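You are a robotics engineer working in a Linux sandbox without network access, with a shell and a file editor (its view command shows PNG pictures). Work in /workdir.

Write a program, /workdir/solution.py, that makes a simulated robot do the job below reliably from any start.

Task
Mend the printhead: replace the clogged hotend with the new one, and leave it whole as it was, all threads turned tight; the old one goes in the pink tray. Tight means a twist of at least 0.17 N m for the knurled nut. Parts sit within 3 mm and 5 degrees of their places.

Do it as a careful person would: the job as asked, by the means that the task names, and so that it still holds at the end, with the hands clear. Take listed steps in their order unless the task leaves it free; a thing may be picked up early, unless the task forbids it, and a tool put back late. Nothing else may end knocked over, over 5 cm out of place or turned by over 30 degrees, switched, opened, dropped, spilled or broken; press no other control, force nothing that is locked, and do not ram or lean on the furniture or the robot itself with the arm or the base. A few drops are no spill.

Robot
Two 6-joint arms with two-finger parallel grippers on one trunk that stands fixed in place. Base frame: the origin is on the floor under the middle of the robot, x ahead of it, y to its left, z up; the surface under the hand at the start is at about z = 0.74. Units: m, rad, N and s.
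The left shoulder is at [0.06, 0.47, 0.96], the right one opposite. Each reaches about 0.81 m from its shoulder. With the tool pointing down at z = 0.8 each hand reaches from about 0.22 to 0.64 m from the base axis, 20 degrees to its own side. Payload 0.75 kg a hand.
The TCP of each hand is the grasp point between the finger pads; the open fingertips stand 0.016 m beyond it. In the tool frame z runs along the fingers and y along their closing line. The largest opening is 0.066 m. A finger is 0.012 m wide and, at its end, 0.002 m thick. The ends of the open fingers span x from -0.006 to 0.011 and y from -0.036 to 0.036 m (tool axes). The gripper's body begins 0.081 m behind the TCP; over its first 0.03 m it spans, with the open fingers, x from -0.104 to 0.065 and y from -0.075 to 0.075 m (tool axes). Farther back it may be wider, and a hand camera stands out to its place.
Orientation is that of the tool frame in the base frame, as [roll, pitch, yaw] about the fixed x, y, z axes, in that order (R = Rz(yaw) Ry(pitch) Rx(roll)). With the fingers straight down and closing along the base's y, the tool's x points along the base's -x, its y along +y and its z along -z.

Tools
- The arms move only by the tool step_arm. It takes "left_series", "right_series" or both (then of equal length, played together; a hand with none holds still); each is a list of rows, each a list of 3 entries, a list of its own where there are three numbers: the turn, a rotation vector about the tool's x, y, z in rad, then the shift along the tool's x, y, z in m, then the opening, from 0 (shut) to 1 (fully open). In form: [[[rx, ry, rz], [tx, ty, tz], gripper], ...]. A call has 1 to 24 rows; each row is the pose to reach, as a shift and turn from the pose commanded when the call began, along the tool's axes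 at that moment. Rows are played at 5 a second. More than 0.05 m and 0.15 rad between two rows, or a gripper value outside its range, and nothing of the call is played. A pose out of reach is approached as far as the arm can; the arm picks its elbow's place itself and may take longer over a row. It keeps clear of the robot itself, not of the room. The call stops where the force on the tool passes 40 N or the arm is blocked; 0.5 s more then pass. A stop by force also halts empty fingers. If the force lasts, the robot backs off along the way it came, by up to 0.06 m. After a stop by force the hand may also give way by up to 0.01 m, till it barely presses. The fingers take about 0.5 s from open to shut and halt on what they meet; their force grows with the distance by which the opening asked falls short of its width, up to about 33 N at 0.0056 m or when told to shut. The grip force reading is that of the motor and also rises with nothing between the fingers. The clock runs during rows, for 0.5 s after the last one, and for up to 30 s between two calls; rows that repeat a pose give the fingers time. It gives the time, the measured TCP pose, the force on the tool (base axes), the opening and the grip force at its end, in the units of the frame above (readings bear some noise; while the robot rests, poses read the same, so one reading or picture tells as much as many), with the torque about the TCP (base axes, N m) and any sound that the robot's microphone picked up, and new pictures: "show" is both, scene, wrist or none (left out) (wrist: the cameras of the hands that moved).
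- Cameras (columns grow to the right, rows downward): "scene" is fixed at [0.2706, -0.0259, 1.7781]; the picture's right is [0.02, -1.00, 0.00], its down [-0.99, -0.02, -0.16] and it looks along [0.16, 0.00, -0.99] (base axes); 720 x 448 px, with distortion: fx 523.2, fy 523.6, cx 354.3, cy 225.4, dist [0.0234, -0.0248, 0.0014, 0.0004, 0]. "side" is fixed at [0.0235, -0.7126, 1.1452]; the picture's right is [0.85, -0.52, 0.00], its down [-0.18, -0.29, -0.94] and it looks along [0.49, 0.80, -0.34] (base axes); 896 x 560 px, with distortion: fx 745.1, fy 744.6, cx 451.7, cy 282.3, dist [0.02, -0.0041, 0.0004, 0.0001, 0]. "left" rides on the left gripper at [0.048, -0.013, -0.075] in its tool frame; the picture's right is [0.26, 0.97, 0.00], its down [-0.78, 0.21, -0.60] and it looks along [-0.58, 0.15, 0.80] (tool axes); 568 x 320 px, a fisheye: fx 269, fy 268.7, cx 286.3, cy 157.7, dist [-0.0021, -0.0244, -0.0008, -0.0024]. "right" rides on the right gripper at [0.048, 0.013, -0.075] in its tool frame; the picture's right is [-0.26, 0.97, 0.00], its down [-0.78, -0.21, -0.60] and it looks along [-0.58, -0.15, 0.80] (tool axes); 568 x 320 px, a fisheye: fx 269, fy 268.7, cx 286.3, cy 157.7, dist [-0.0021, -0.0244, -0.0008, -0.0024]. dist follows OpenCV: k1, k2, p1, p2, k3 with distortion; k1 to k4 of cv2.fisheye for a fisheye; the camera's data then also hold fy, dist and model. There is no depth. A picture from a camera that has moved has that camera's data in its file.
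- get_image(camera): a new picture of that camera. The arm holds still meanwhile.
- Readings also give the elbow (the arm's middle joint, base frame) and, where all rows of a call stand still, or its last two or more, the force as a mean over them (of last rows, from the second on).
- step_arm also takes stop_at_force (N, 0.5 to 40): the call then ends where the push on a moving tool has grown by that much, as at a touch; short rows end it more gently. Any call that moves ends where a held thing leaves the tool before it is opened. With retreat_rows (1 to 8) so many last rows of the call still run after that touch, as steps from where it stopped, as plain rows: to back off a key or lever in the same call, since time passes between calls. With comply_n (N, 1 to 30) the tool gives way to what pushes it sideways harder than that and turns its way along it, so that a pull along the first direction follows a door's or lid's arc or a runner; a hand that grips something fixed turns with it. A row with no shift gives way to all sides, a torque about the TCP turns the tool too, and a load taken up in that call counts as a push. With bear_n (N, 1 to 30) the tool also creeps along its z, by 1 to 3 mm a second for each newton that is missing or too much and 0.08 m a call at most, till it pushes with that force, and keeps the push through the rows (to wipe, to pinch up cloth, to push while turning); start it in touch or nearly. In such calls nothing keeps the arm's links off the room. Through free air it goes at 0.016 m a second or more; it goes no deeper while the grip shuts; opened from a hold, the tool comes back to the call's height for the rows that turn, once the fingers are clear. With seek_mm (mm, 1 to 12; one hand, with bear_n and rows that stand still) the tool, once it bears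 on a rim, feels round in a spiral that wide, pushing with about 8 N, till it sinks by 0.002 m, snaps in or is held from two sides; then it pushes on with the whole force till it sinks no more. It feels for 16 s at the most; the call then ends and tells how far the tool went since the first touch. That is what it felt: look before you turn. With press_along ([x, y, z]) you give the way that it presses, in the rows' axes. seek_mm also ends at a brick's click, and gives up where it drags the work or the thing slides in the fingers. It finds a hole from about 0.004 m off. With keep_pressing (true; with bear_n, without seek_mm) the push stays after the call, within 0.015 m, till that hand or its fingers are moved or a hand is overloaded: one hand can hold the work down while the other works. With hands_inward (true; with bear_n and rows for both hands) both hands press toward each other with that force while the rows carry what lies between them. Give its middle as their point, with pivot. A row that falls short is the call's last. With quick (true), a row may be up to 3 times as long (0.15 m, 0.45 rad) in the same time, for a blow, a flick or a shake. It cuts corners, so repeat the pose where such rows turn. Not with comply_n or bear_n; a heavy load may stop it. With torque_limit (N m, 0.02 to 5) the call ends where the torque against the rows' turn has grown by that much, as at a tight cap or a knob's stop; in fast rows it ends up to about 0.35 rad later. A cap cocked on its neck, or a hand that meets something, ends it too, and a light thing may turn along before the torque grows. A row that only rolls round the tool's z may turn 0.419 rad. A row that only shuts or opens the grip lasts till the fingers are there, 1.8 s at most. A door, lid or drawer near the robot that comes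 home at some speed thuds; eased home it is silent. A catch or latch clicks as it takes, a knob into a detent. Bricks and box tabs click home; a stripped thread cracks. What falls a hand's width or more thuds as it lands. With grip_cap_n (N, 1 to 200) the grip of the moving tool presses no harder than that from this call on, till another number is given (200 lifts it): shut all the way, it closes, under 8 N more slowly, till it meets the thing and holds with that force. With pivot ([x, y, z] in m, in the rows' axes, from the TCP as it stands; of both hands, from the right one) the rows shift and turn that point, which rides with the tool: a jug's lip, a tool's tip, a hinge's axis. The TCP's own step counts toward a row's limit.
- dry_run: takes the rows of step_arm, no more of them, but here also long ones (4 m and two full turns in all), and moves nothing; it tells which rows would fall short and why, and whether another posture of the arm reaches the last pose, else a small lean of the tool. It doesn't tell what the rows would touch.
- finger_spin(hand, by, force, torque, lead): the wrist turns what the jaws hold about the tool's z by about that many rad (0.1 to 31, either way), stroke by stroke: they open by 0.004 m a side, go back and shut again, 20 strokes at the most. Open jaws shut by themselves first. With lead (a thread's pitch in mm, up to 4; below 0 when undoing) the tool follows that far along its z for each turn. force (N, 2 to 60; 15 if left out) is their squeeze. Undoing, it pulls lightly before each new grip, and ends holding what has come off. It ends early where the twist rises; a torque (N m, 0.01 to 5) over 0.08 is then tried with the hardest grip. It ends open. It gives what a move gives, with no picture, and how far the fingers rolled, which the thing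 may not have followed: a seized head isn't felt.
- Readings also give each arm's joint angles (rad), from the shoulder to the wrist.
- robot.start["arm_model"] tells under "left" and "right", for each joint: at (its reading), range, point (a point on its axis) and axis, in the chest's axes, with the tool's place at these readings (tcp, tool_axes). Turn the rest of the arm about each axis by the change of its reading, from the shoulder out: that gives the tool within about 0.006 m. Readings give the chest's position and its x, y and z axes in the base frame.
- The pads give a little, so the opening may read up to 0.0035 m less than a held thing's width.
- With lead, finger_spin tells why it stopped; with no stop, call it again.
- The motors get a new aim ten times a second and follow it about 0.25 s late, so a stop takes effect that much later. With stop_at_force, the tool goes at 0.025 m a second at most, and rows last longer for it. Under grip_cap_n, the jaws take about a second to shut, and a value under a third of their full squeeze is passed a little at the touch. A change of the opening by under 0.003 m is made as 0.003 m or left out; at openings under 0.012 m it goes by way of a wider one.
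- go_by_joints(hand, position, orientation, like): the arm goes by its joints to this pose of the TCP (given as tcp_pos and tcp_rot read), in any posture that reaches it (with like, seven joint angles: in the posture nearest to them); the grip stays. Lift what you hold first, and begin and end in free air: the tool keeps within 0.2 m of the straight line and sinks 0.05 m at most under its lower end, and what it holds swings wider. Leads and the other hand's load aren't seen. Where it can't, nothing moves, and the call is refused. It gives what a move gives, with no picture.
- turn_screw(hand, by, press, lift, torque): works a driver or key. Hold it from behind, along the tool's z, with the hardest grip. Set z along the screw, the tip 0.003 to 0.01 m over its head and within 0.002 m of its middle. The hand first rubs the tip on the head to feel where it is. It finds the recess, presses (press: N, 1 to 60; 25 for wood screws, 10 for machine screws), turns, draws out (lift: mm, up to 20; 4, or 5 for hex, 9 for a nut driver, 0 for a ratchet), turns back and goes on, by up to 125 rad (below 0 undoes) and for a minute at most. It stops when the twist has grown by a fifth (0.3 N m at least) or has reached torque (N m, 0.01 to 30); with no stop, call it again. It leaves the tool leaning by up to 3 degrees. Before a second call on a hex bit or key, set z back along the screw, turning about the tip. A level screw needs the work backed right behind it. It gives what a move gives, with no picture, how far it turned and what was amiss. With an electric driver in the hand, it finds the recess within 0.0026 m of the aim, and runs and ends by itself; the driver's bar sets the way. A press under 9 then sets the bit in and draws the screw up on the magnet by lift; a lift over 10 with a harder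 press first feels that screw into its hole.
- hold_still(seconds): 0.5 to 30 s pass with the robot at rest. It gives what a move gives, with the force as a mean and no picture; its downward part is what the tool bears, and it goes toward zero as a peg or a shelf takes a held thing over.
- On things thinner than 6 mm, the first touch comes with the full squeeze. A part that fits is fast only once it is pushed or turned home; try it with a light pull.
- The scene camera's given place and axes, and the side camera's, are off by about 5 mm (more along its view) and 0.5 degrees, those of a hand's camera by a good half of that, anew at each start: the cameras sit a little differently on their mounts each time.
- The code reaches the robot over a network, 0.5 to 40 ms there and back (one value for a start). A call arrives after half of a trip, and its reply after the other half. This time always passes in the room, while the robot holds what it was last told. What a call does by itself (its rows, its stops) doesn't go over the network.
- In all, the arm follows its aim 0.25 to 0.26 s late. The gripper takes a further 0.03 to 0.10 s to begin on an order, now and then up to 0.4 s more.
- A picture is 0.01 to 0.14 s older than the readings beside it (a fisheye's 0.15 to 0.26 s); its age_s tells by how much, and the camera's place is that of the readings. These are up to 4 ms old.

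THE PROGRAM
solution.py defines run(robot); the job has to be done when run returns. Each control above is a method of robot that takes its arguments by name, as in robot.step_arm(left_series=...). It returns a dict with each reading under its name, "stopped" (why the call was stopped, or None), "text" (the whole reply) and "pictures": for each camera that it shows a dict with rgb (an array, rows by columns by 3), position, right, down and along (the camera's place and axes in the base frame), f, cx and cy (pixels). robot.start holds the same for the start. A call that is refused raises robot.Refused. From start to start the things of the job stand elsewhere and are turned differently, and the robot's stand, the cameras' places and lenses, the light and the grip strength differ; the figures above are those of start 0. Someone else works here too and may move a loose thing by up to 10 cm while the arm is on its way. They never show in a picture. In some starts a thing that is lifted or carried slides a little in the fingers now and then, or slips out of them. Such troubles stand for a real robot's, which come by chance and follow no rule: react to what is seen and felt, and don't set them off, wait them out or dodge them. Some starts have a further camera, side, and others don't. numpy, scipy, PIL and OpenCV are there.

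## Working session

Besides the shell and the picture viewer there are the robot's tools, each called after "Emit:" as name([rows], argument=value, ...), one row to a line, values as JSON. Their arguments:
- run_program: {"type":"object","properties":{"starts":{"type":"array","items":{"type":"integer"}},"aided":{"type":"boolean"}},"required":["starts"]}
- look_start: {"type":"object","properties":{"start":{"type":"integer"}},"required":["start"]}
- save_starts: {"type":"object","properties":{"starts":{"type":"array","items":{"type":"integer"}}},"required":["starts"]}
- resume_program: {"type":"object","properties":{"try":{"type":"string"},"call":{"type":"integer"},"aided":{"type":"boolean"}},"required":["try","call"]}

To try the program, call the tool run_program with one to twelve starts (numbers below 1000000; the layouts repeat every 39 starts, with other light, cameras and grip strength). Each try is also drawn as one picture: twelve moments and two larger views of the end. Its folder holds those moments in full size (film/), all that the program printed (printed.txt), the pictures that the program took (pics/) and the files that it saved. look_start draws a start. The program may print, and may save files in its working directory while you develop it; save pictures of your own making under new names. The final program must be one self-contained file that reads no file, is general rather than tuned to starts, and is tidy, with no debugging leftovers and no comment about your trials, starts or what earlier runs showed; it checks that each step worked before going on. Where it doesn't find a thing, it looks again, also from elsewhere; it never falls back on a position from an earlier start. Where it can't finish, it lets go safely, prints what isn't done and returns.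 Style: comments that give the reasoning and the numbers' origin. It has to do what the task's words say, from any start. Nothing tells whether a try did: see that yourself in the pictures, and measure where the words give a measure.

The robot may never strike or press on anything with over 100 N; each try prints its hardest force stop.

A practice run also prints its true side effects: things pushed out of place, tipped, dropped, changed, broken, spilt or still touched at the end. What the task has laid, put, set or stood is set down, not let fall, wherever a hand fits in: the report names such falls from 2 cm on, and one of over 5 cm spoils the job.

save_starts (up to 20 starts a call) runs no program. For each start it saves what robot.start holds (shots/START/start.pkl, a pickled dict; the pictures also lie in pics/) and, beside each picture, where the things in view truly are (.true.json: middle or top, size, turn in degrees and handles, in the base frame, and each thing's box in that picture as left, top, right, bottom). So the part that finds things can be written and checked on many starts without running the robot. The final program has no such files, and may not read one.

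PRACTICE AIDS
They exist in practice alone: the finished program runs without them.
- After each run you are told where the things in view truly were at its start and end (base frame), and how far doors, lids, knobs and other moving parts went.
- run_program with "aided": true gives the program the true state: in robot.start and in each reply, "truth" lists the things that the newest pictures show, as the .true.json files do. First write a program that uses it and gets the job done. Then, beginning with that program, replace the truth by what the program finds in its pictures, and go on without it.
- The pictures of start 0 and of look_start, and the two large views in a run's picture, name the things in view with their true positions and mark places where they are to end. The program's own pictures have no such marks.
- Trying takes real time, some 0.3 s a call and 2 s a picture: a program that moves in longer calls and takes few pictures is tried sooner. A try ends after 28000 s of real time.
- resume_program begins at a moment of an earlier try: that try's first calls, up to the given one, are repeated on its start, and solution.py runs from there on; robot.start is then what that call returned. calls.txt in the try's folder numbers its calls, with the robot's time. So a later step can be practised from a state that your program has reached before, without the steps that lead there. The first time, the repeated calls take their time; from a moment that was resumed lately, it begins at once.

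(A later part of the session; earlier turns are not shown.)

```bash
cd /workdir/dev; cat world.py
```

```text
# ---------------------------------------------------------------- what is where

class Trouble(Exception):
    """A step didn't work out; it may be tried again."""


def lying(shift, turn):
    """Doubt (mm, rad) in the pose of a thing that lies flat."""
    return np.array([shift, shift, 0, 0, 0, turn])


def loose(shift, turn):
    return np.repeat([shift, turn], 3)


def hold(at, yaw, lean=0., off=3.3):
    """Tool pose with the fingertips at a point; their middle lies 3.3 mm off the tool's axis."""
    return pose(at) @ upright(rad(yaw)) @ pose(rv=(0, rad(lean), 0)) @ pose((-off, 0, -TIP))


class Thing:
    """A rigid thing. It lies loose, or rides with its holder: a hand, or the head."""

    def __init__(self, name, shape, seat=None, entry=0., width=0., gape=0., holds=()):
        """A part has a seat on the head, meets its guides `entry` above it, and is gripped across
        `width`, with the fingers coming open to `gape`, in one of the tool poses `holds`."""
        self.name, self.shape, self.seat, self.entry = name, shape, seat, entry
        self.width, self.gape, self.holds = width, gape, holds
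        self.holder, self.local, self.lost = None, flat(0, 0, BOARD_TOP), True
        self.low, self.high = shape.corners.min(0), shape.corners.max(0)
        self.rests = [np.eye(4)]        # the ways in which it can lie
        self.tipping = None             # how to tip it off its side: holds, width, turn of the tool
        self.period = None              # the step by which its slots or fins repeat

    @property
    def T(self):
        return self.local if self.holder is None else self.holder.T @ self.local

    @T.setter
    def T(self, T):
        self.local = T if self.holder is None else inv(self.holder.T) @ T

    def hand_to(self, holder):
        T = self.T
        self.holder = holder
        self.T = T

    def lose(self):
        self.hand_to(None)
        self.lost = True

    def middle(self):
        return pose(apply(self.T, self.shape.centre))

    def move(self, step):
        """Shift the thing and turn it about its middle (base axes)."""
        self.T = self.middle() @ untwist(step) @ inv(self.middle()) @ self.T

    def doubt(self, shift):
        """A thing that is known to lie flat keeps its height and stays level."""
        return lying(shift, shift / 70) if tilt_of(self.T) < 1e-3 else loose(.7 * shift, shift / 50)


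def erring(T, error):
    """A pose, shifted and turned on the spot (base axes)."""
    E = pose(T[:3, 3] + error[:3], error[3:])
    E[:3, :3] = E[:3, :3] @ T[:3, :3]
    return E


class Eye:
    """A camera whose true pose is its read pose and an error, which its pictures reveal.

    The error is `effect` times some unknown causes, kept in a Kalman filter. The last six of
    them are a plain shift and turn.
    """

    def __init__(self, robot, name, read, doubts):
        self.robot, self.name, self.read = robot, name, read
        self.mount, self.gain = np.eye(4), np.ones(3)
        self.causes, self.spread = np.zeros(len(doubts)), np.diag(doubts) ** 2

    effect = np.eye(6)

    @property
    def T(self):
        return erring(self.read, self.effect @ self.causes)

    @property
    def cov(self):
        return self.effect @ self.spread @ self.effect.T

    @property
    def camera(self):
        return self.T @ self.mount

    def miss(self, T, at=(0, 0, 0)):
        """What the point `at` lacks to where T puts it, and the turn that is lacking (base axes)."""
        return np.r_[apply(T, at) - apply(self.T, at), twist(T @ inv(self.T))[3:]]

    def blur(self, doubt):
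        self.spread = self.spread + np.diag(np.r_[np.zeros(len(self.spread) - 6), doubt]) ** 2

    def assume(self, T):
        self.causes = self.causes + np.r_[np.zeros(len(self.causes) - 6), self.miss(T)]

    def learn(self, T, cov):
        gain = self.spread @ self.effect.T @ inv(self.cov)
        self.causes = self.causes + gain @ self.miss(T)
        self.spread = self.spread - gain @ (self.cov - cov) @ gain.T
        self.assume(T)

    def picture(self):
        return Picture(self.robot.get_image(camera=self.name)['pictures'][self.name])


class Hand(Arm, Eye):
    """An arm with its camera, moved in the terms of what the cameras see."""

    def __init__(self, robot, side):
        Arm.__init__(self, robot, side)
        # Its causes of error: the whole room seems shifted (by the overhead camera's own error), and
        # each joint reads off by up to some degrees, most of all at the wrist.
        Eye.__init__(self, robot, side, self.read, np.r_[loose(10, .01), .01, .012, .02, .04, .03, .04, loose(1, .005)])
        self.load, self.width, self.last = None, 0., self.read.copy()
        self.find_mount(Picture(robot.start['pictures'][side]))

    def take_in(self, reply):
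        Arm.take_in(self, reply)
        self.effect = self.effect_at(self.q)

    def effect_at(self, q):
        T, J = self.forward(q)
        room = np.eye(6)
        room[:3, 3:] = np.cross(np.eye(3), T[:3, 3] - AHEAD).T
        return np.hstack([room, J / loose(1, 200)[:, None], np.eye(6)])

    def find_mount(self, pic):
        """The camera sits up to some 9 mm off its given place: the fingers in its picture tell where."""
        T = inv(pic.read) @ self.read
        backdrop = Shape([box(-900, 900, -900, 900, 200, 210, STEEL, edges=False)])
        fingers = finger_shape(round(self.opening, 1))
        edges = Edges(pic, [(fingers, T), (backdrop, T)], 0, 100)
        shifts = np.mgrid[-5:5.1, -5:5.1, -10.5:11:1.5].reshape(3, -1).T
        px = pic.project(apply(T, edges.X)[None] + shifts[:, None])
        out = 3 * np.sign(edges.after - edges.before)[:, :1] * edges.across
        contrast = np.clip((pic.colours(px + out) - pic.colours(px - out)).mean(2), 0, 50).mean(1)
        first = pose(shifts[contrast.argmax()]) @ T
        fit = Fit(pic, [(fingers, first), (backdrop, T)], {0: 5}, [([0], np.eye(4), np.diag(loose(2, .003)) ** 2)])
        note('mount', self.side, fit.share[0], (untwist(fit.steps[0]) @ first - T)[:3, 3])
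        self.mount = inv(untwist(fit.steps[0]) @ first if fit.share[0] > .4 else T)

    def picture(self):
        # What the filter's causes don't explain (the gears' play, the links' give) is about a
        # millimetre and a quarter of a degree, and more after a long way.
        way, angle = norm(twist(inv(self.last) @ self.read).reshape(2, 3), axis=1)
        swing = norm((self.last - self.read)[:3, 2])
        self.blur(loose(.6 + .008 * way + .3 * angle + 1.5 * swing, .005 + 3e-5 * way + .002 * angle + .006 * swing))
        self.last = self.read.copy()
        return Eye.picture(self)

    def as_read(self, T):
        return erring(T, -self.effect @ self.causes)

    def stretch(self, T):
        return norm(apply(self.as_read(T), self.wrist) - self.shoulder)

    def strain(self, T):
        """0 for a pose that the arm takes with ease, 1 at the limit of its reach or of a joint."""
        if self.stretch(T) > 604:
            return 2. + (self.stretch(T) - 604) / 20
        q = self.joints_for(self.as_read(T))
        room = np.minimum(q - self.limits[:, 0], self.limits[:, 1] - q).min()
        return max(0., (self.stretch(T) - REACH) / 20, 1 - (room - rad(4)) / rad(12))

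    def check(self, done):
        if self.load is not None and self.opening < self.width - 4:
            thing, self.load = self.load, None
            thing.lose()
            raise Trouble('the %s slipped out of the fingers' % thing.name)
        if not done:
            raise Trouble('the %s arm was stopped: %s' % (self.side, self.reply['stopped'] or 'out of reach'))

    def go(self, T, opening=None, step=30., free=True):
        """In a straight line; `free` is false where the hand may meet something."""
        if self.stretch(T) > 610:
            raise Trouble('a place is out of the %s arm\'s reach' % self.side)
        goal = erring(T, -self.effect_at(self.joints_for(self.as_read(T))) @ self.causes)
        self.check(self.follow(self.path(goal, step), opening, free))

    def touch_down(self, T):
        """Toward T, but no farther than to a touch. The joints' friction reads as up to 15 N."""
        self.follow(self.path(self.as_read(T), 5), free=False, stop_at_force=16)
        self.check(True)

    def settle(self, T, within, at=(0, 0, TIP), height=2., tries=4):
        """Creep till the point `at` is so many mm from its aim, sideways and in height."""
        weights = np.array([1, 1, within / height, .2, .2, .25])
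        for _ in range(tries):
            miss = self.miss(T, at)
            if norm(miss * loose(1, 200) * weights) < 1.3 * within + .3 and norm(miss[:2]) < within:
                return
            self.check(self.nudge(miss, self.read[:3, :3] @ np.asarray(at, float), weights))

    def press(self, force, at=(3.3, 0, TIP)):
        """Push down with the fingertips (below 0: pull up; 0: let the joints rest)."""
        self.check(self.push((0, 0, -force), at))

    def set_fingers(self, opening):
        self.check(self.send([self.command], opening))

    def take(self, thing, width, fixed=False):
        """Shut the fingers on a thing; unless it is fixed, it rides with the hand from now on."""
        before = self.opening
        self.set_fingers(0)
        # The pads give, so the opening may read up to 3.5 mm less than the width.
        if not width - 4 < self.opening < width + 2.5:
            closed = self.opening
            self.set_fingers(before)
            thing.lose()
            raise Trouble('the fingers closed to %.0f mm on the %s' % (closed, thing.name))
        self.load, self.width = thing, self.opening
        if not fixed:
            thing.hand_to(self)

    def release(self, opening):
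        if self.load.holder is self:
            self.load.hand_to(None)
        self.load = None
        self.set_fingers(opening)


def tint(colours):
    """Hue (two numbers) and brightness against the bare board's; glare and shade leave the hue alone."""
    a, b = np.sqrt(colours + 10), np.sqrt(np.array(GREY_BLUE) + 10.)
    hue = (unit(a) - unit(b)) @ np.array([[5, -5, 0], [3, 3, -6.]]).T
    return np.dstack([hue, 2.5 * np.log(norm(a, axis=-1) / norm(b))])


def softened(tints):
    """Strong tints scaled down, so that a thing's pale parts count nearly as much as its bold ones."""
    return tints / np.sqrt(1 + np.sum(tints ** 2, 2, keepdims=True) / .5 ** 2)


class World:
    """The things of the job, kept up to date by fitting their shapes to the pictures."""

    def __init__(self, robot):
        self.left, self.right = Hand(robot, 'left'), Hand(robot, 'right')
        # The board's place in the overhead camera's picture is the reference for all else, so
        # that only this camera's height and tilt are in doubt.
        self.overhead = Eye(robot, 'scene', Picture(robot.start['pictures']['scene']).read, np.array([.1, .1, 6, .003, .003, 1e-4]))
        self.board, self.tray = Thing('board', board_shape()), Thing('tray', tray_shape())
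        self.head = Thing('printhead', head_shape())
        self.cover = Thing('cover', cover_shape(), flat(0, 0, 29), 6.7, 42.6, 60,
                           [hold((0, 0, 33.5), a, lean) for lean in (0, 15, -15) for a in (180, 0)])
        self.cover.period = (7.5, 0, 0)
        self.duct = Thing('fan duct', duct_shape(), flat(0, -43, 44), 12.3, 29.6, 42,
                          [hold((0, 0, 7.5), a, lean) for lean in (0, 15, -15) for a in (180, 0)])
        self.bar = Thing('clamp bar', bar_shape(), flat(0, 0, 44), 20, 18, 32,
                         [hold((0, 0, 3 + abs(lean) / 15), a, lean) for lean in (0, 15, -15) for a in (180, 0)])
        # On its narrow side, the bar falls over by itself from a tilt of 27 degrees on.
        self.bar.rests.append(pose((0, 4.5, 9), (np.pi / 2, 0, 0)))
        self.bar.tipping = [hold((0, 0, 10), a) for a in (0, 180)], 9, rad([38, 0, 0])
        # A nut is held on the tool's axis, to be turned about it.
        round_holds = [hold((0, 0, 4.5), a, off=0) for a in range(0, 360, 30)]
        self.nuts = [Thing(name, nut_shape(), flat(34 * i, 0, 53), 11, 24.4, 35, round_holds)
                     for name, i in zip(('left nut', 'right nut'), SIDES)]
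        # The fingertips stay above the pocket's rim, and between the studs.
        by_heatsink = (flat(0, 0, 28), 5.3, 21.8, 29, [hold((0, -4, 8), a, lean) for lean in (0, 15, -15, 28, -28) for a in (90, 270)])
        goo = [rod(1, -34, 4.5, 14.4, 14.6, GOO, edges=False)]
        self.old = Thing('clogged hotend', hotend_shape(SOOT, CHAR, SOOT, SOOT, goo), *by_heatsink)
        self.new = Thing('new hotend', hotend_shape(SILVER, DARK, BLUE, BRASS), *by_heatsink)
        for hotend in (self.old, self.new):
            hotend.period = (0, 3.46, 0)
            # On its side it is taken by the heatsink's ends, above the throat. The gripper clears
            # the board at leans from 30 degrees (toward its paddle) to 50 (toward its camera).
            hotend.rests.append(pose((-8, 0, 10.9), (0, np.pi / 2, 0)))
            hotend.tipping = [hold((0, 0, 16), a, 28) for a in (0, 180)], 26, rad([0, -76, 0])
        self.parts = [self.cover, self.duct, *self.nuts, self.bar, self.old]
        for part in self.parts:
            part.holder, part.local, part.lost = self.head, part.seat, False
        self.things = [self.board, self.tray, self.head, self.new] + self.parts

    def placed(self):
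        return [t for t in self.things if not t.lost and not (t.holder is self.head and self.head.lost)]

    def scene(self, eye, things):
        view = inv(eye.camera)
        hands = [(finger_shape(round(h.opening, 1)), view @ h.T) for h in (self.left, self.right)]
        return [(t.shape, view @ t.T) for t in things] + hands

    def picture(self, eye):
        """A new picture, with its brightness and colour cast evened out on the bare board."""
        pic = eye.picture()
        px = np.mgrid[10:pic.w:12, 10:pic.h:12].reshape(2, -1).T
        px = px[pic.inside(px)]
        bare = (cast(self.scene(eye, self.placed()), pic.rays(px))[1] == GREY_BLUE).all(1)
        seen = pic.colours(px[None])[0][bare]
        seen = seen[(norm(unit(seen + 1) - unit(np.array(GREY_BLUE)), axis=1) < .09) & (seen[:, 1] > 85)]
        if len(seen) > 25:
            eye.gain = GREY_BLUE / np.median(seen, 0)
        pic.smooth *= eye.gain.astype(np.float32)
        return pic

    def fit(self, eye, pic, doubts, camera=True):
        """Fit things, each within its doubt, to a picture, and the camera's pose with them."""
        things, view = self.placed(), inv(eye.camera)
        cov = eye.cov * camera
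        tracked, motions = {}, []
        for thing, doubt in doubts.items():
            F = view @ thing.middle()
            spread = doubt[0] ** 2 + (doubt[5] * thing.shape.radius / 2) ** 2
            if thing.holder is not eye:
                spread += cov[0, 0] + cov[3, 3] * norm((eye.T - thing.middle())[:3, 3]) ** 2
            tracked[things.index(thing)] = 4 * np.sqrt(spread) * pic.f[0] / norm(F[:3, 3])
            motions.append(([i for i, t in enumerate(things) if thing in (t, t.holder)], F, np.diag(doubt ** 2)))
        motions.append(([i for i, t in enumerate(things) if t.holder is not eye], view @ pose(eye.T[:3, 3]), cov))
        return Fit(pic, self.scene(eye, things), tracked, motions)

    def observe(self, eye, pic, doubts, wanted=()):
        """Update the camera, and the things of which enough edges are there; gives those things."""
        fit, belief = self.fit(eye, pic, doubts), (eye.causes, eye.spread)
        # A right fit finds some three in four edges, a wrong one a third. Then things are farther
        # off than was thought: try with more doubt, and from where the colours fall into place.
        for by_colours in (False, True):
            poor = fit.whole < .58 or any(share < .5 for t, share in zip(doubts, fit.share) if t in wanted)
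            if poor and eye is not self.overhead:
                eye.blur(loose(5, .03))
                if by_colours:
                    self.line_up(eye, pic)
                other = self.fit(eye, pic, {t: doubt * (4 if t in wanted else 1) for t, doubt in doubts.items()})
                if other.merit > 1.08 * fit.merit + 15:
                    fit, belief = other, (eye.causes, eye.spread)
        eye.causes, eye.spread = belief
        seen = [t for t, share, count in zip(doubts, fit.share, fit.count) if share >= .42 and count >= 25]
        for thing, step in zip(doubts, fit.steps):
            if thing in seen:
                thing.move(step)
        if any(t.holder is not eye for t in seen):
            about = pose(eye.T[:3, 3])
            eye.learn(about @ inv(untwist(fit.steps[-1])) @ inv(about) @ eye.T, fit.cov)
        for thing in wanted:
            if thing in seen:
                self.count_slots(eye, pic, thing)
        return seen

    def edges_found(self, eye, pic, thing, T):
        """How many edges of a thing at the pose T are in the picture, and how many should be."""
        scene = [(thing.shape, inv(eye.camera) @ T)] + self.scene(eye, [t for t in self.placed() if t is not thing])
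        weight = Edges(pic, scene, 0).search(scene[0][1], 2)[1]
        return np.sum(weight > .2), len(weight)

    def count_slots(self, eye, pic, thing):
        """A fit may have locked on to the next slot or fin: move on while that leaves fewer edges unfound."""
        for _ in range(3 if thing.period else 0):
            poses = [thing.T @ pose(np.multiply(thing.period, k)) for k in (0, -1, 1)]
            best = np.argmax([found / (expected + 20) + .015 * (T is poses[0])
                              for T in poses for found, expected in [self.edges_found(eye, pic, thing, T)]])
            if not best:
                return
            note('slot', thing.name, best)
            thing.T = poses[best]
            thing.move(self.fit(eye, pic, {thing: thing.doubt(1)}, False).steps[0])

    def line_up(self, eye, pic):
        """Shift and turn the camera's pose till the colours about the head fall roughly where the picture has them."""
        at = self.head.T[:3, 3]
        px = np.mgrid[4:pic.w:7, 4:pic.h:7].reshape(2, -1).T
        rays, scene = pic.rays(px[pic.inside(px)]), self.scene(eye, [t for t in self.placed() if t.holder is not eye])
        depth, colour, _ = cast(scene[:-2], rays)
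        X = apply(eye.camera, rays * np.minimum(depth, 9999)[:, None])
        near = norm(X - at, axis=1) < 125
        if near.sum() < 50:
            return
        X, want = X[near], tint(colour[near][None])
        hidden = np.zeros((pic.h, pic.w), np.uint8)
        shape, T = scene[-2 if eye is self.left else -1]
        for solid in shape.solids:
            if apply(T, solid.corners)[:, 2].min() > -30:
                cv2.fillConvexPoly(hidden, cv2.convexHull(pic.project(apply(T, solid.corners)).astype(np.int32)), 1)
        moves = [pose(at) @ flat(x, y, 0, rad(a)) @ pose(-at) for x, y, a in product(range(-44, 45, 4), range(-44, 45, 4), (-6, -2, 2, 6))]
        camera = eye.camera
        px = np.array([pic.project(apply(inv(D @ camera), X)) for D in moves])
        valid = pic.inside(px) & (cv2.remap(hidden, *px.astype(np.float32).transpose(2, 0, 1), cv2.INTER_NEAREST) == 0)
        wrong = np.minimum(np.sum((tint(pic.colours(px)) - want) ** 2, 2), .5)
        eye.assume(moves[np.argmin((np.sum(wrong * valid, 1) + 5) / (valid.sum(1) + 10))] @ eye.T)

    def guesses(self, eye, pic, thing, rest, near, radius, floor):
        """Likely poses of a thing in its rest pose `rest` about a place, by its colours as seen from above."""
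        riders = [t for t in self.things if t.holder is thing]
        model = [(thing.shape, rest)] + [(t.shape, rest @ t.local) for t in riders]
        middle = apply(rest, thing.shape.centre)
        cell = max(thing.shape.radius / 30, radius / 170, 1.)
        n = int(thing.shape.radius / cell) + 5
        above = pose((middle[0], middle[1], 1500), (np.pi, 0, 0))
        grid = np.mgrid[-n:n + 1, -n:n + 1].T.reshape(-1, 2) * (cell, -cell)
        rays = unit(np.c_[grid, np.full(len(grid), 1500.)])
        depth, colour, _ = cast([(s, inv(above) @ T) for s, T in model], rays)
        solid = np.isfinite(depth).reshape(2 * n + 1, -1)
        height = np.where(solid, (1500 - depth * rays[:, 2]).reshape(solid.shape), 0)
        colour = np.where(solid[..., None], colour.reshape(solid.shape + (3,)), GREY_BLUE)
        pattern = softened(tint(cv2.GaussianBlur(colour.astype(np.float32), (0, 0), 1.5)))
        level = np.where(cv2.dilate(solid.astype(np.uint8), np.ones((9, 9))), np.round(height / 22), -1)

        m = int(radius / cell) + n
        xy = np.mgrid[-m:m + 1, -m:m + 1].T * cell + near[:2]
        known = self.scene(eye, [t for t in self.placed() if t is not thing and t not in riders])
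        yaws = np.arange(0, 1 if thing in self.nuts else 360, 15)
        misfit = np.zeros((len(yaws),) + xy.shape[:2], np.float32)
        for layer in (level == k for k in np.unique(level[level >= 0])):
            # The picture, drawn on the level of this layer. Known things count as bare board where
            # they hide that level, or look as they should.
            X = apply(inv(eye.camera), np.dstack([xy, np.full(xy.shape[:2], BOARD_TOP + floor + height[layer].mean())]))
            px, coarse = pic.project(X), X[1::3, 1::3]
            depth, behind, _ = cast(known, unit(coarse.reshape(-1, 3)))
            usual = tint(np.where(np.isfinite(behind), behind, GREY_BLUE).reshape(coarse.shape))
            hides = depth.reshape(coarse.shape[:2]) < norm(coarse, axis=2)
            usual = cv2.resize(np.dstack([usual, hides]), X.shape[:2], interpolation=cv2.INTER_NEAREST)
            seen = tint(cv2.GaussianBlur(pic.colours(px), (0, 0), 1.2))
            blind = (usual[..., 3] > 0) | ~pic.inside(px) | (norm(seen - usual[..., :3], axis=2) < .5 * norm(usual[..., :3], axis=2))
            # The hand and the head cast soft shadows: take the board's local brightness out.
            bare, shade = ~blind & (norm(seen[..., :2], axis=2) < .25), 0
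            for bound in (.8, .2, .12):
                weight = (bare & (np.abs(seen[..., 2] - shade) < bound)).astype(np.float32)
                sums = cv2.GaussianBlur(np.dstack([weight * seen[..., 2], weight]).astype(np.float32), (0, 0), 10 / cell)
                shade = sums[..., 0] / (sums[..., 1] + .01)
            seen[..., 2] -= shade
            seen = softened(seen) * ~blind[..., None]
            seen = np.dstack([-2 * seen, np.sum(seen ** 2, 2)]).astype(np.float32)
            kernels = (np.dstack([pattern, np.ones(solid.shape)]) * layer[..., None]).astype(np.float32)
            for i, yaw in enumerate(yaws):
                turned = cv2.warpAffine(kernels, cv2.getRotationMatrix2D((n, n), -float(yaw), 1), solid.shape)
                misfit[i] += sum(cv2.filter2D(seen[..., c], -1, turned[..., c]) for c in range(4))
        # 0 for a perfect match, 1 for the bare board.
        misfit = 1 + misfit / np.sum(pattern ** 2)
        allowed = norm(xy - near[:2], axis=2) < radius
        if not self.board.lost:
            # On the head, or on and about the board; the leaflet behind it shows the parts too.
            ground, size = (self.head, (75, 85)) if floor else (self.board, (420, 190))
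            allowed &= (np.abs(apply(inv(ground.T), np.dstack([xy, xy[..., 0] * 0]))[..., :2]) < size).all(2)
        misfit[:, ~allowed] = 9
        # A heatsink looks lighter or darker than the board, as one sees between its fins or not.
        # So the colours tell where a hotend is, but every turn about that place has to be tried.
        slack, most = (.7, 24) if thing in (self.old, self.new) else (.25, 5)
        found, bound = [], misfit.min() + slack * (misfit.min() < .9)
        while misfit.min() < bound and len(found) < most:
            i, row, column = np.unravel_index(misfit.argmin(), misfit.shape)
            found.append(flat(*xy[row, column], BOARD_TOP + floor, rad(yaws[i])) @ flat(*-middle[:2]) @ rest)
            misfit[i, norm(xy - xy[row, column], axis=2) < (12 if len(yaws) == 1 else np.inf)] = 9
        return found

    def search(self, eye, pic, thing, near, radius, share=.45):
        """Find a lost thing that lies somewhere about a place: guess by colours, decide by edges."""
        before, close = thing.T, thing.seat is not None and eye is not self.overhead
        others = [t for t in self.placed() if t.seat is not None and t is not thing] * close
        thing.lost = False

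        def fitted(T, doubt):
            thing.T = T
            fit = self.fit(eye, pic, {thing: doubt}, False)
            thing.move(fit.steps[0])
            valid = fit.count[0] >= 25 and all(norm((t.middle() - thing.middle())[:3, 3]) > 8 for t in others)
            return fit.count[0] * fit.share[0] ** 2 * valid, fit.share[0], thing.T

        def best(fits):
            return max(fits, key=lambda f: f[0], default=(0, 0, before))
        starts, floors = [], [0]
        if close and norm(near[:2] - self.head.T[:2, 3]) < 110:
            # It may have fallen back onto its guides, or onto the head's block or the parts on it.
            starts, floors = [self.head.T @ raised(thing.seat, z) for z in np.linspace(0, thing.entry, 3)], [0, 8, 28, 48]
        for rest, floor in product(thing.rests, floors):
            starts += self.guesses(eye, pic, thing, rest, near, radius, floor)
        fits = sorted((fitted(T, lying(4 if close else 10, .12)) for T in starts), key=lambda f: -f[0])
        result = best(fits)
        if close and fits:
            # It may lean on something. For a part that was set down level, that has to fit clearly better.
            free = np.array([4, 4, 4, .15, .15, .12])
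            leaning = best(fitted(T, free) for _, _, T in fits[:4])
            about = pose(apply(leaning[2], thing.shape.centre))
            leans = [about @ pose((0, 0, 3), .3 * np.array([np.cos(a), np.sin(a), 0])) @ inv(about) for a in rad(np.arange(0, 360, 60))]
            leaning = best([leaning] + [fitted(D @ leaning[2], free) for D in leans])
            sunk = BOARD_TOP - apply(leaning[2], thing.shape.corners)[:, 2].min()
            if sunk > 1:
                sight = (leaning[2] - eye.camera)[:3, 3]
                leaning = fitted(pose(sight / sight[2] * sunk) @ leaning[2], free * (.3, .3, 0, .2, .2, .2))
            if leaning[0] > (.9 if thing is self.new else 1.2) * result[0]:
                result = leaning
        if not result[0] or result[1] < share:
            thing.T, thing.lost = before, True
            return False
        thing.T = result[2]
        self.count_slots(eye, pic, thing)
        # What looks the same from both ends is taken to have turned the least.
        if thing in (self.cover, self.duct, self.bar, *self.nuts) and abs(yaw_of(inv(before) @ thing.T)) > np.pi / 2:
            thing.T = thing.T @ flat(0, 0, 0, np.pi) if tilt_of(thing.T) < 1 else thing.T
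        note('found', thing.name, result[1], twist(inv(self.board.T) @ thing.T))
        return True

    def clearance(self, T, opening, obstacles):
        """The least gap between a gripper at T and obstacles, given as (shape, pose)."""
        gaps = []
        for shape in (finger_shape(opening), GRIPPER_BODY):
            corners = apply(T, shape.corners)
            # The leaflet stands behind the board, 45 mm or more from its edge.
            gaps.append(195 - apply(inv(self.board.T), corners)[:, 1].max())
            for other, place in obstacles:
                gaps.append(other.distance(apply(inv(place), corners)).min())
                gaps.append(shape.distance(apply(inv(T) @ place, other.points[::3])).min())
        return min(gaps)

    def obstacles(self, *but):
        return [(t.shape, t.T) for t in self.placed() if t not in but]
```

```bash
cd /workdir; dev/build ""; cat dev/ksim.py; timeout 560 dev/par ksim.py "range(39)" 2>&1 | cut -c1-260 | head -150
```

```text
# kinematic check of all planned moves, with perfect perception: ksim.py "layouts" parity [verbose]
import sys;args=sys.argv[1:];sys.argv[0]='x'
exec(open('/workdir/dev/t3.py').read())
V=len(args)>2;OUT=[];k6=np.array([1,1,1,57.3,57.3,57.3]);np.set_printoptions(precision=0)
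def note(*a):
    if a[0] in ('place','meeting','stance','!!') and (V or a[0]=='!!' or (a[-1] if a[0]=='stance' else a[-2])>(1 if a[0]=='stance' else 22)):
        OUT.append(' '.join('%.1f'%x if isinstance(x,float) else str(x*k6) if isinstance(x,np.ndarray) else str(x) for x in a))
WORST={}
def worst(key,v,bad):
    if v<bad and v<WORST.get((STEP,key),1e9):WORST[STEP,key]=v
def play_rows(s,rows,**k):
    global CALLS;CALLS+=1;c=s.command
    for x in rows:
        T=c@untwist(x);q=s.solve(T,s.q);worst(s.side+' miss',-norm(twist(inv(T)@s.forward(q)[0])*loose(1,200)),-1)
        worst(s.side+' jump',-deg(np.abs(q-s.q)[:5].max()),-16);s.q=q;s.read=T
        room=np.minimum(q-s.limits[:,0],s.limits[:,1]-q);worst(s.side+' limit%d'%room.argmin(),deg(room.min()),6)
        worst(s.side+' stretch',600-s.stretch(T),0)
        if norm(x[:5])>1e-6:
            o=JOB.right if s is JOB.left else JOB.left;op=round(s.opening if s.load or not s.grip else s.grip*WIDEST)
            for t in JOB.placed():
                if t.holder is s or norm((t.T-T)[:2,3])>t.shape.radius+170 or T[2,3]>960:continue
                if t is not s.load and t is not TARGET[0]:worst('%s hits %s'%(s.side,t.name),JOB.clearance(T,op,[(t.shape,t.T)]),0)
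                if s.load and s.load.holder is s and t is not JOB.board and norm(JOB.off_seat(s.load)[:2])>3:worst('load hits '+t.name,t.shape.distance(apply(inv(t.T)@s.load.T,s.load.shape.points[::5])).min(),2)
            if norm((o.T-T)[:3,3])<350:worst('hands',JOB.clearance(T,op,[(finger_shape(round(o.opening)),o.T),(GRIPPER_BODY,o.T)]),6)
    s.command=T.copy();s.effect=s.effect_at(s.q);s.reply=dict(stopped=None,text='');s.torque=-.4*bool(JOB.tight);s.force=np.array([0,0,40.])
    if not s.load:s.opening=max(s.grip*WIDEST,0)
    return 'torque_limit' not in k
Arm.play_rows=play_rows;TARGET=[None]
def push(s,force,at):s.sounds+=['heard: snap'];return True
Arm.push=push
def take(s,thing,width,fixed=False):
    s.grip=0;s.opening=s.width=width;s.load=thing
    if not fixed:thing.hand_to(s)
Hand.take=take
_ap=Job.approach
def ap(s,hand,thing,*a):TARGET[0]=thing;return _ap(s,hand,thing,*a)
Job.approach=ap
Job.look=lambda s,hand,doubts=():s.placed()
def search(s,eye,pic,thing,near,radius,share=0):
    thing.lost=False
    if tilt_of(thing.T)>.5 and tilt_of(thing.T)<1.3:thing.T=flat(*thing.T[:2,3],BOARD_TOP,yaw_of(thing.T))
    return True
Job.search=search;Job.pic=None
_t=Job.tighten
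def tg(s,f):s.tight=1;r=_t(s,f);s.tight=0;return r
Job.tighten=tg;Job.tight=0;Hand.find_mount=lambda s,p:None
for n in list(eval(args[0]))[int(args[1])::2]:
    ROB=Fake(n);JOB=W=Job(ROB);H=truehead(n);WORST.clear();OUT.clear();CALLS=0;t0=time.time()
    for h in (W.left,W.right):h.sag=h.sag*0;h.play=h.play*0;h.follow=(lambda f:lambda path,opening=None,free=True,**k:f(path,opening,False,**k))(h.follow)
    for t,T in ((W.board,H),(W.head,H),(W.tray,H@flat(270,-80))):t.T=T;t.lost=False
    t=[t for t in truth(n) if t['name']=='new hotend'][0];W.new.lost=False
    W.new.T=flat(*np.array(t['centre'])*1e3,rad(t['yaw']))@pose(rv=(0,np.pi/2,0) if n==0 else (rad(t['tilt']),0,0) if n!=20 else (0,rad(27),0))@pose(-W.new.shape.centre)
    W.first_place=W.work_place=H;STEP=0;W.rest(W.left);W.rest(W.right)
    for STEP,(what,step) in list(enumerate(W.steps()))[1:]:
        try:step()
        except Trouble as e:OUT.append('TROUBLE %d %s'%(STEP,e));break
    print(n,'calls',CALLS,'%.0fs'%(time.time()-t0),'|',' ; '.join(OUT),'|',' ; '.join('%d %s %.0f'%(*k,v) for k,v in WORST.items()),flush=True)
0 calls 297 15s |  | 2 right hits printhead -4 ; 4 left hits left nut -4 ; 4 left hits printhead -1 ; 7 load hits tray -2 ; 12 left hits right nut -2
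2 calls 270 14s |  | 2 right hits printhead -4 ; 7 load hits tray -2
4 calls 272 15s |  | 2 right hits printhead -4 ; 7 load hits tray -2
6 calls 269 14s |  | 2 right hits printhead -4 ; 7 load hits tray -2
8 calls 268 14s |  | 2 right hits printhead -4 ; 7 load hits tray -2
10 calls 268 14s |  | 2 right hits printhead -4 ; 7 load hits tray -2
12 calls 268 15s |  | 2 right hits printhead -4 ; 7 load hits tray -2
14 calls 268 13s |  | 2 right hits printhead -4 ; 7 load hits tray -2
16 calls 270 12s | stance (-30, 52, -45) 1.3 | 2 right hits printhead -4 ; 7 load hits tray -2
18 calls 269 14s |  | 2 right hits printhead -4 ; 7 load hits tray -2
20 calls 291 16s |  | 2 right hits printhead -4 ; 4 left hits left nut -4 ; 7 load hits tray -2 ; 12 left hits right nut -1
22 calls 271 14s |  | 2 right hits printhead -4 ; 7 load hits tray -2
24 calls 271 11s | stance (-30, 52, -45) 1.3 | 2 right hits printhead -4 ; 7 load hits tray -2
26 calls 268 14s |  | 2 right hits printhead -4 ; 7 load hits tray -2
28 calls 268 13s |  | 2 right hits printhead -4 ; 7 load hits tray -2
30 calls 281 14s |  | 2 right hits printhead -4 ; 4 left hits left nut -4 ; 4 left hits printhead -1 ; 7 load hits tray -2 ; 12 left hits right nut -3
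32 calls 270 14s |  | 2 right hits printhead -4 ; 7 load hits tray -2
34 calls 268 14s |  | 2 right hits printhead -4 ; 7 load hits tray -2
36 calls 280 14s |  | 2 right hits printhead -4 ; 4 left hits left nut -3 ; 7 load hits tray -2 ; 12 left hits right nut -1
38 calls 268 14s |  | 2 right hits printhead -4 ; 7 load hits tray -2
1 calls 273 10s | stance (-60, 60, 0) 1.4 ; meeting 28.3 [  77. -123.    0.    0.    0.  136.] | 2 right hits printhead -4 ; 7 load hits tray -2
3 calls 268 14s |  | 2 right hits printhead -4 ; 7 load hits tray -2
5 calls 267 14s |  | 2 right hits printhead -4 ; 7 load hits tray -2
7 calls 268 14s |  | 2 right hits printhead -4 ; 7 load hits tray -2
9 calls 268 13s |  | 2 right hits printhead -4 ; 7 load hits tray -2
11 calls 268 14s |  | 2 right hits printhead -4 ; 7 load hits tray -2
13 calls 268 13s |  | 2 right hits printhead -4 ; 7 load hits tray -2
15 calls 268 14s |  | 2 right hits printhead -4 ; 7 load hits tray -2
17 calls 269 13s |  | 2 right hits printhead -4 ; 7 load hits tray -2
19 calls 284 15s |  | 2 right hits printhead -4 ; 4 left hits left nut -4 ; 4 left hits printhead -2 ; 7 load hits tray -2 ; 12 left hits right nut -4
21 calls 284 15s |  | 2 right hits printhead -4 ; 4 left hits left nut -4 ; 7 load hits tray -2 ; 12 left hits right nut -2
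23 calls 268 13s |  | 2 right hits printhead -4 ; 7 load hits tray -2
25 calls 281 14s |  | 2 right hits printhead -4 ; 4 left hits left nut -4 ; 4 left hits printhead -3 ; 7 load hits tray -2 ; 12 left hits right nut -4
27 calls 269 14s |  | 2 right hits printhead -4 ; 7 load hits tray -2
29 calls 267 14s |  | 2 right hits printhead -4 ; 7 load hits tray -2
31 calls 282 14s |  | 2 right hits printhead -4 ; 4 left hits left nut -4 ; 4 left hits printhead -3 ; 7 load hits tray -2 ; 12 left hits right nut -4
33 calls 269 13s |  | 2 right hits printhead -4 ; 7 load hits tray -2
35 calls 270 13s |  | 2 right hits printhead -4 ; 7 load hits tray -2
37 calls 271 10s | stance (-30, 52, -45) 1.5 | 2 right limit1 4 ; 2 right hits printhead -4 ; 7 load hits tray -2
```

Emit:
run_program(starts=[20,0,1,31,8], aided=true)

```text
start 20: the program ran to its end; ended at 1244 s after 814 calls; force stops 5, the hardest at 40 N; side effects: none; picture: runs/030_start20/film.png
truly, at the start (base frame, m): printhead middle [0.424, 0.036, 0.781], turned -87.0 degrees; new hotend middle [0.46, 0.206, 0.761], turned 162.0 degrees; fan duct middle [0.376, 0.033, 0.801], turned -87.0 degrees; head cover middle [0.419, 0.035, 0.802], turned -87.0 degrees; clogged hotend middle [0.401, 0.034, 0.785], turned -87.0 degrees; pink tray top [0.353, -0.239, 0.753], turned -87.0 degrees; print head kit board middle [0.419, 0.035, 0.748], turned -87.0 degrees; scrap tray middle [0.353, -0.239, 0.759], turned -87.0 degrees; print head leaflet middle [0.737, 0.039, 0.873], turned -100.0 degrees
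truly, at the end (base frame, m): printhead middle [0.418, 0.045, 0.781], turned -87.0 degrees; new hotend middle [0.395, 0.044, 0.785], turned -87.0 degrees; clamp bar middle [0.413, 0.045, 0.798], turned -87.0 degrees; fan duct middle [0.387, 0.262, 0.757], turned -87.0 degrees; knurled nut middle [0.411, 0.078, 0.81], turned -45.0 degrees; knurled nut middle [0.415, 0.01, 0.81], turned -100.0 degrees; head cover middle [0.333, 0.168, 0.773], turned 2.0 degrees; clogged hotend middle [0.353, -0.239, 0.761], turned -57.0 degrees; pink tray top [0.354, -0.239, 0.753], turned -87.0 degrees; scrap tray middle [0.354, -0.239, 0.759], turned -87.0 degrees
== 12 call 749 t 1140 cpu 61: slide the head back to its place |    [814] stops so far: 5, the hardest at 40 N | troubles 6

start 0: the program ran to its end; ended at 1138 s after 707 calls; force stops 5, the hardest at 40 N; side effects: none; picture: runs/030_start0/film.png
truly, at the start (base frame, m): printhead middle [0.484, 0.057, 0.781], turned -91.0 degrees; new hotend middle [0.511, 0.248, 0.76], turned 171.0 degrees; clamp bar middle [0.479, 0.057, 0.798], turned -91.0 degrees; fan duct middle [0.436, 0.057, 0.801], turned -91.0 degrees; head cover middle [0.479, 0.057, 0.802], turned -91.0 degrees; clogged hotend middle [0.461, 0.057, 0.785], turned -91.0 degrees; pink tray top [0.394, -0.212, 0.753], turned -91.0 degrees; scrap tray middle [0.394, -0.212, 0.759], turned -91.0 degrees; print head kit board middle [0.479, 0.057, 0.748], turned -91.0 degrees
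truly, at the end (base frame, m): printhead middle [0.456, 0.086, 0.781], turned -89.0 degrees; new hotend middle [0.433, 0.086, 0.785], turned -90.0 degrees; clamp bar middle [0.45, 0.087, 0.798], turned -89.0 degrees; fan duct middle [0.389, 0.309, 0.757], turned -91.0 degrees; knurled nut middle [0.451, 0.12, 0.81], turned -119.0 degrees; knurled nut middle [0.451, 0.052, 0.81], turned -129.0 degrees; head cover middle [0.463, 0.246, 0.773], turned -91.0 degrees; clogged hotend middle [0.394, -0.211, 0.761], turned -61.0 degrees; pink tray top [0.394, -0.212, 0.753], turned -91.0 degrees; scrap tray middle [0.394, -0.212, 0.759], turned -91.0 degrees
== 12 call 643 t 1043 cpu 67: slide the head back to its place |    [707] stops so far: 5, the hardest at 40 N | troubles 5

start 1: the program ran to its end; ended at 985 s after 633 calls; force stops 0; side effects: none; picture: runs/030_start1/film.png
truly, at the start (base frame, m): printhead middle [0.495, 0.135, 0.781], turned -46.0 degrees; new hotend middle [0.335, 0.289, 0.757], turned -126.0 degrees; clamp bar middle [0.491, 0.131, 0.798], turned -46.0 degrees; fan duct middle [0.461, 0.101, 0.801], turned -46.0 degrees; head cover middle [0.491, 0.131, 0.802], turned -46.0 degrees; clogged hotend middle [0.478, 0.119, 0.785], turned -46.0 degrees; pink tray top [0.623, -0.118, 0.753], turned -46.0 degrees; print head kit board middle [0.491, 0.131, 0.748], turned -46.0 degrees; scrap tray middle [0.623, -0.118, 0.759], turned -46.0 degrees
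truly, at the end (base frame, m): printhead middle [0.494, 0.134, 0.781], turned -46.0 degrees; new hotend middle [0.478, 0.118, 0.785], turned -46.0 degrees; clamp bar middle [0.49, 0.13, 0.798], turned -46.0 degrees; fan duct middle [0.459, 0.101, 0.801], turned -46.0 degrees; head cover middle [0.491, 0.131, 0.802], turned -46.0 degrees; clogged hotend middle [0.61, -0.124, 0.761], turned 136.0 degrees; pink tray top [0.623, -0.118, 0.753], turned -46.0 degrees
== finished call 633 t 985 cpu 56 |  | troubles 0

start 31: the program ran to its end; ended at 638 s after 406 calls; force stops 0; side effects: none; picture: runs/030_start31/film.png
truly, at the start (base frame, m): printhead middle [0.401, -0.009, 0.781], turned -89.0 degrees; new hotend middle [0.407, 0.178, 0.762], turned 47.0 degrees; fan duct middle [0.353, -0.01, 0.801], turned -89.0 degrees; head cover middle [0.396, -0.009, 0.802], turned -89.0 degrees; clogged hotend middle [0.378, -0.01, 0.785], turned -89.0 degrees; pink tray top [0.321, -0.281, 0.753], turned -89.0 degrees; print head kit board middle [0.396, -0.009, 0.748], turned -89.0 degrees; scrap tray middle [0.321, -0.281, 0.759], turned -89.0 degrees; print head leaflet middle [0.721, 0.048, 0.873], turned -104.0 degrees
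truly, at the end (base frame, m): printhead middle [0.377, 0.026, 0.781], turned -88.0 degrees; new hotend middle [0.407, 0.178, 0.762], turned 46.0 degrees; clamp bar middle [0.48, 0.233, 0.753], turned -88.0 degrees; fan duct middle [0.428, 0.282, 0.757], turned -89.0 degrees; knurled nut middle [0.334, 0.141, 0.756], turned -103.0 degrees; knurled nut middle [0.275, 0.14, 0.756], turned -92.0 degrees; head cover middle [0.308, 0.267, 0.773], turned -89.0 degrees; clogged hotend middle [0.484, 0.12, 0.757], turned -120.0 degrees; pink tray top [0.321, -0.281, 0.753], turned -89.0 degrees; scrap tray middle [0.321, -0.281, 0.759], turned -89.0 degrees
== 7 call 254 t 393 cpu 32: lay the clogged hotend in the tray |     403 l new 0.80/167 [ 1.8 -1.3  0.  -0.  -0.   0.3] old 0.90/563 brd 0.90/74 head 0.74/211 | cam 0.7 0.2 w 0.83 m 529 | troubles 5

start 8: the program ran to its end; ended at 944 s after 604 calls; force stops 0; side effects: none; picture: runs/030_start8/film.png
truly, at the start (base frame, m): printhead middle [0.423, 0.156, 0.781], turned -89.0 degrees; new hotend middle [0.329, 0.262, 0.757], turned -101.0 degrees; fan duct middle [0.375, 0.155, 0.801], turned -89.0 degrees; head cover middle [0.418, 0.156, 0.802], turned -89.0 degrees; clogged hotend middle [0.4, 0.156, 0.785], turned -89.0 degrees; pink tray top [0.343, -0.116, 0.753], turned -89.0 degrees; scrap tray middle [0.343, -0.116, 0.759], turned -89.0 degrees; print head kit board middle [0.418, 0.156, 0.748], turned -89.0 degrees; print head leaflet middle [0.731, 0.223, 0.873], turned -86.0 degrees
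truly, at the end (base frame, m): printhead middle [0.425, 0.157, 0.781], turned -89.0 degrees; new hotend middle [0.402, 0.157, 0.785], turned -89.0 degrees; fan duct middle [0.378, 0.156, 0.801], turned -89.0 degrees; head cover middle [0.42, 0.157, 0.802], turned -89.0 degrees; clogged hotend middle [0.343, -0.115, 0.761], turned -29.0 degrees; pink tray top [0.343, -0.116, 0.753], turned -89.0 degrees; print head kit board middle [0.418, 0.156, 0.748], turned -89.0 degrees; scrap tray middle [0.343, -0.116, 0.759], turned -89.0 degrees
== finished call 604 t 944 cpu 54 |  | troubles 0
```

```bash
cd /workdir; W=200 dev/brief runs/030_start20 runs/030_start0 runs/030_start31 | grep -v "truth"
```

```text
### runs/030_start20
== 0 call 0 t 0 : find the printhead
== 1 call 4 t 6 : find the new hotend
== 2 call 9 t 21 : take the cover off
   [31] heard: pop
== 3 call 49 t 98 : take the fan duct off
== 4 call 67 t 122 : take the left nut off
  203 !! the left nut does not come off
== 5 call 247 t 374 : take the right nut off
== 6 call 325 t 493 : take the clamp bar off
   [340] stopped in row 7 (left hand): the force on the tool changed by as much as was asked; the commanded pose now lies on the row's line, as far along as the tool got
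== 7 call 343 t 513 : lay the clogged hotend in the tray
== 8 call 400 t 600 : put the new hotend in
== 9 call 428 t 631 : put the clamp bar in
== 10 call 452 t 657 : tighten the left nut
   [560] stopped in row 3 (left hand): the torque grew by the amount asked; the commanded pose is now the measured one
   [576] stopped in row 3 (left hand): the torque grew by the amount asked; the commanded pose is now the measured one
   [592] stopped in row 3 (left hand): the torque grew by the amount asked; the commanded pose is now the measured one
   [608] stopped in row 4 (left hand): the torque grew by the amount asked; the commanded pose is now the measured one
   [619] stopped in row 4 (left hand): the torque grew by the amount asked; the commanded pose is now the measured one
== 11 call 632 t 941 : tighten the right nut
   [739] stopped in row 24 (left hand): the torque grew by the amount asked; the commanded pose is now the measured one
== 12 call 749 t 1140 : slide the head back to its place
   [758] stops so far: 1, the hardest at 40 N | stopped in row 5 (left hand): the force on the tool passed its limit at 40 N
  758 !! the left arm was stopped: stopped in row 5 (left hand): the force on the tool passed its limit at 40 N
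   [771] stops so far: 2, the hardest at 40 N | stopped in row 5 (left hand): the force on the tool passed its limit at 40 N
  771 !! the left arm was stopped: stopped in row 5 (left hand): the force on the tool passed its limit at 40 N
   [783] stops so far: 3, the hardest at 40 N | stopped in row 5 (left hand): the force on the tool passed its limit at 40 N
  783 !! the left arm was stopped: stopped in row 5 (left hand): the force on the tool passed its limit at 40 N
   [795] stops so far: 4, the hardest at 40 N | stopped in row 5 (left hand): the force on the tool passed its limit at 40 N
  795 !! the left arm was stopped: stopped in row 5 (left hand): the force on the tool passed its limit at 40 N
   [809] stops so far: 5, the hardest at 40 N | stopped in row 5 (left hand): the force on the tool passed its limit at 40 N
  809 !! the left arm was stopped: stopped in row 5 (left hand): the force on the tool passed its limit at 40 N
<run_path>.Trouble: the left arm was stopped: stopped in row 5 (left hand): the force on the tool passed its limit at 40 N
### runs/030_start0
== 0 call 0 t 0 : find the printhead
== 1 call 4 t 6 : find the new hotend
== 2 call 36 t 71 : take the cover off
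   [58] heard: pop
   [71] stopped in row 6 (left hand): the force on the tool changed by as much as was asked; the commanded pose now lies on the row's line, as far along as the tool got
== 3 call 74 t 136 : take the fan duct off
== 4 call 92 t 157 : take the left nut off
== 5 call 185 t 296 : take the right nut off
== 6 call 267 t 420 : take the clamp bar off
== 7 call 285 t 443 : lay the clogged hotend in the tray
== 8 call 333 t 514 : put the new hotend in
== 9 call 361 t 548 : put the clamp bar in
== 10 call 387 t 577 : tighten the left nut
   [479] stopped in row 6 (left hand): the torque grew by the amount asked; the commanded pose is now the measured one
   [496] stopped in row 4 (left hand): the torque grew by the amount asked; the commanded pose is now the measured one
== 11 call 508 t 817 : tighten the right nut
   [613] stopped in row 8 (left hand): the torque grew by the amount asked; the commanded pose is now the measured one
   [631] stopped in row 3 (left hand): the torque grew by the amount asked; the commanded pose is now the measured one
== 12 call 643 t 1043 : slide the head back to its place
   [652] stops so far: 1, the hardest at 40 N | stopped in row 6 (left hand): the force on the tool passed its limit at 40 N
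  652 !! the left arm was stopped: stopped in row 6 (left hand): the force on the tool passed its limit at 40 N
   [664] stops so far: 2, the hardest at 40 N | stopped in row 6 (left hand): the force on the tool passed its limit at 40 N
  664 !! the left arm was stopped: stopped in row 6 (left hand): the force on the tool passed its limit at 40 N
   [677] stops so far: 3, the hardest at 40 N | stopped in row 6 (left hand): the force on the tool passed its limit at 40 N
  677 !! the left arm was stopped: stopped in row 6 (left hand): the force on the tool passed its limit at 40 N
   [690] stops so far: 4, the hardest at 40 N | stopped in row 5 (left hand): the force on the tool passed its limit at 40 N
  690 !! the left arm was stopped: stopped in row 5 (left hand): the force on the tool passed its limit at 40 N
   [702] stops so far: 5, the hardest at 40 N | stopped in row 5 (left hand): the force on the tool passed its limit at 40 N
  702 !! the left arm was stopped: stopped in row 5 (left hand): the force on the tool passed its limit at 40 N
<run_path>.Trouble: the left arm was stopped: stopped in row 5 (left hand): the force on the tool passed its limit at 40 N
### runs/030_start31
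== 0 call 0 t 0 : find the printhead
== 1 call 4 t 6 : find the new hotend
== 2 call 9 t 22 : take the cover off
   [31] heard: pop
== 3 call 47 t 88 : take the fan duct off
   [64] stopped in row 6 (left hand): the force on the tool changed by as much as was asked; the commanded pose now lies on the row's line, as far along as the tool got
== 4 call 67 t 111 : take the left nut off
== 5 call 156 t 247 : take the right nut off
== 6 call 234 t 371 : take the clamp bar off
== 7 call 254 t 393 : lay the clogged hotend in the tray
  271 !! the left arm was stopped: out of reach
  302 !! the left arm was stopped: out of reach
  335 !! the left arm was stopped: out of reach
  365 !! the left arm was stopped: out of reach
  393 !! the left arm was stopped: out of reach
```

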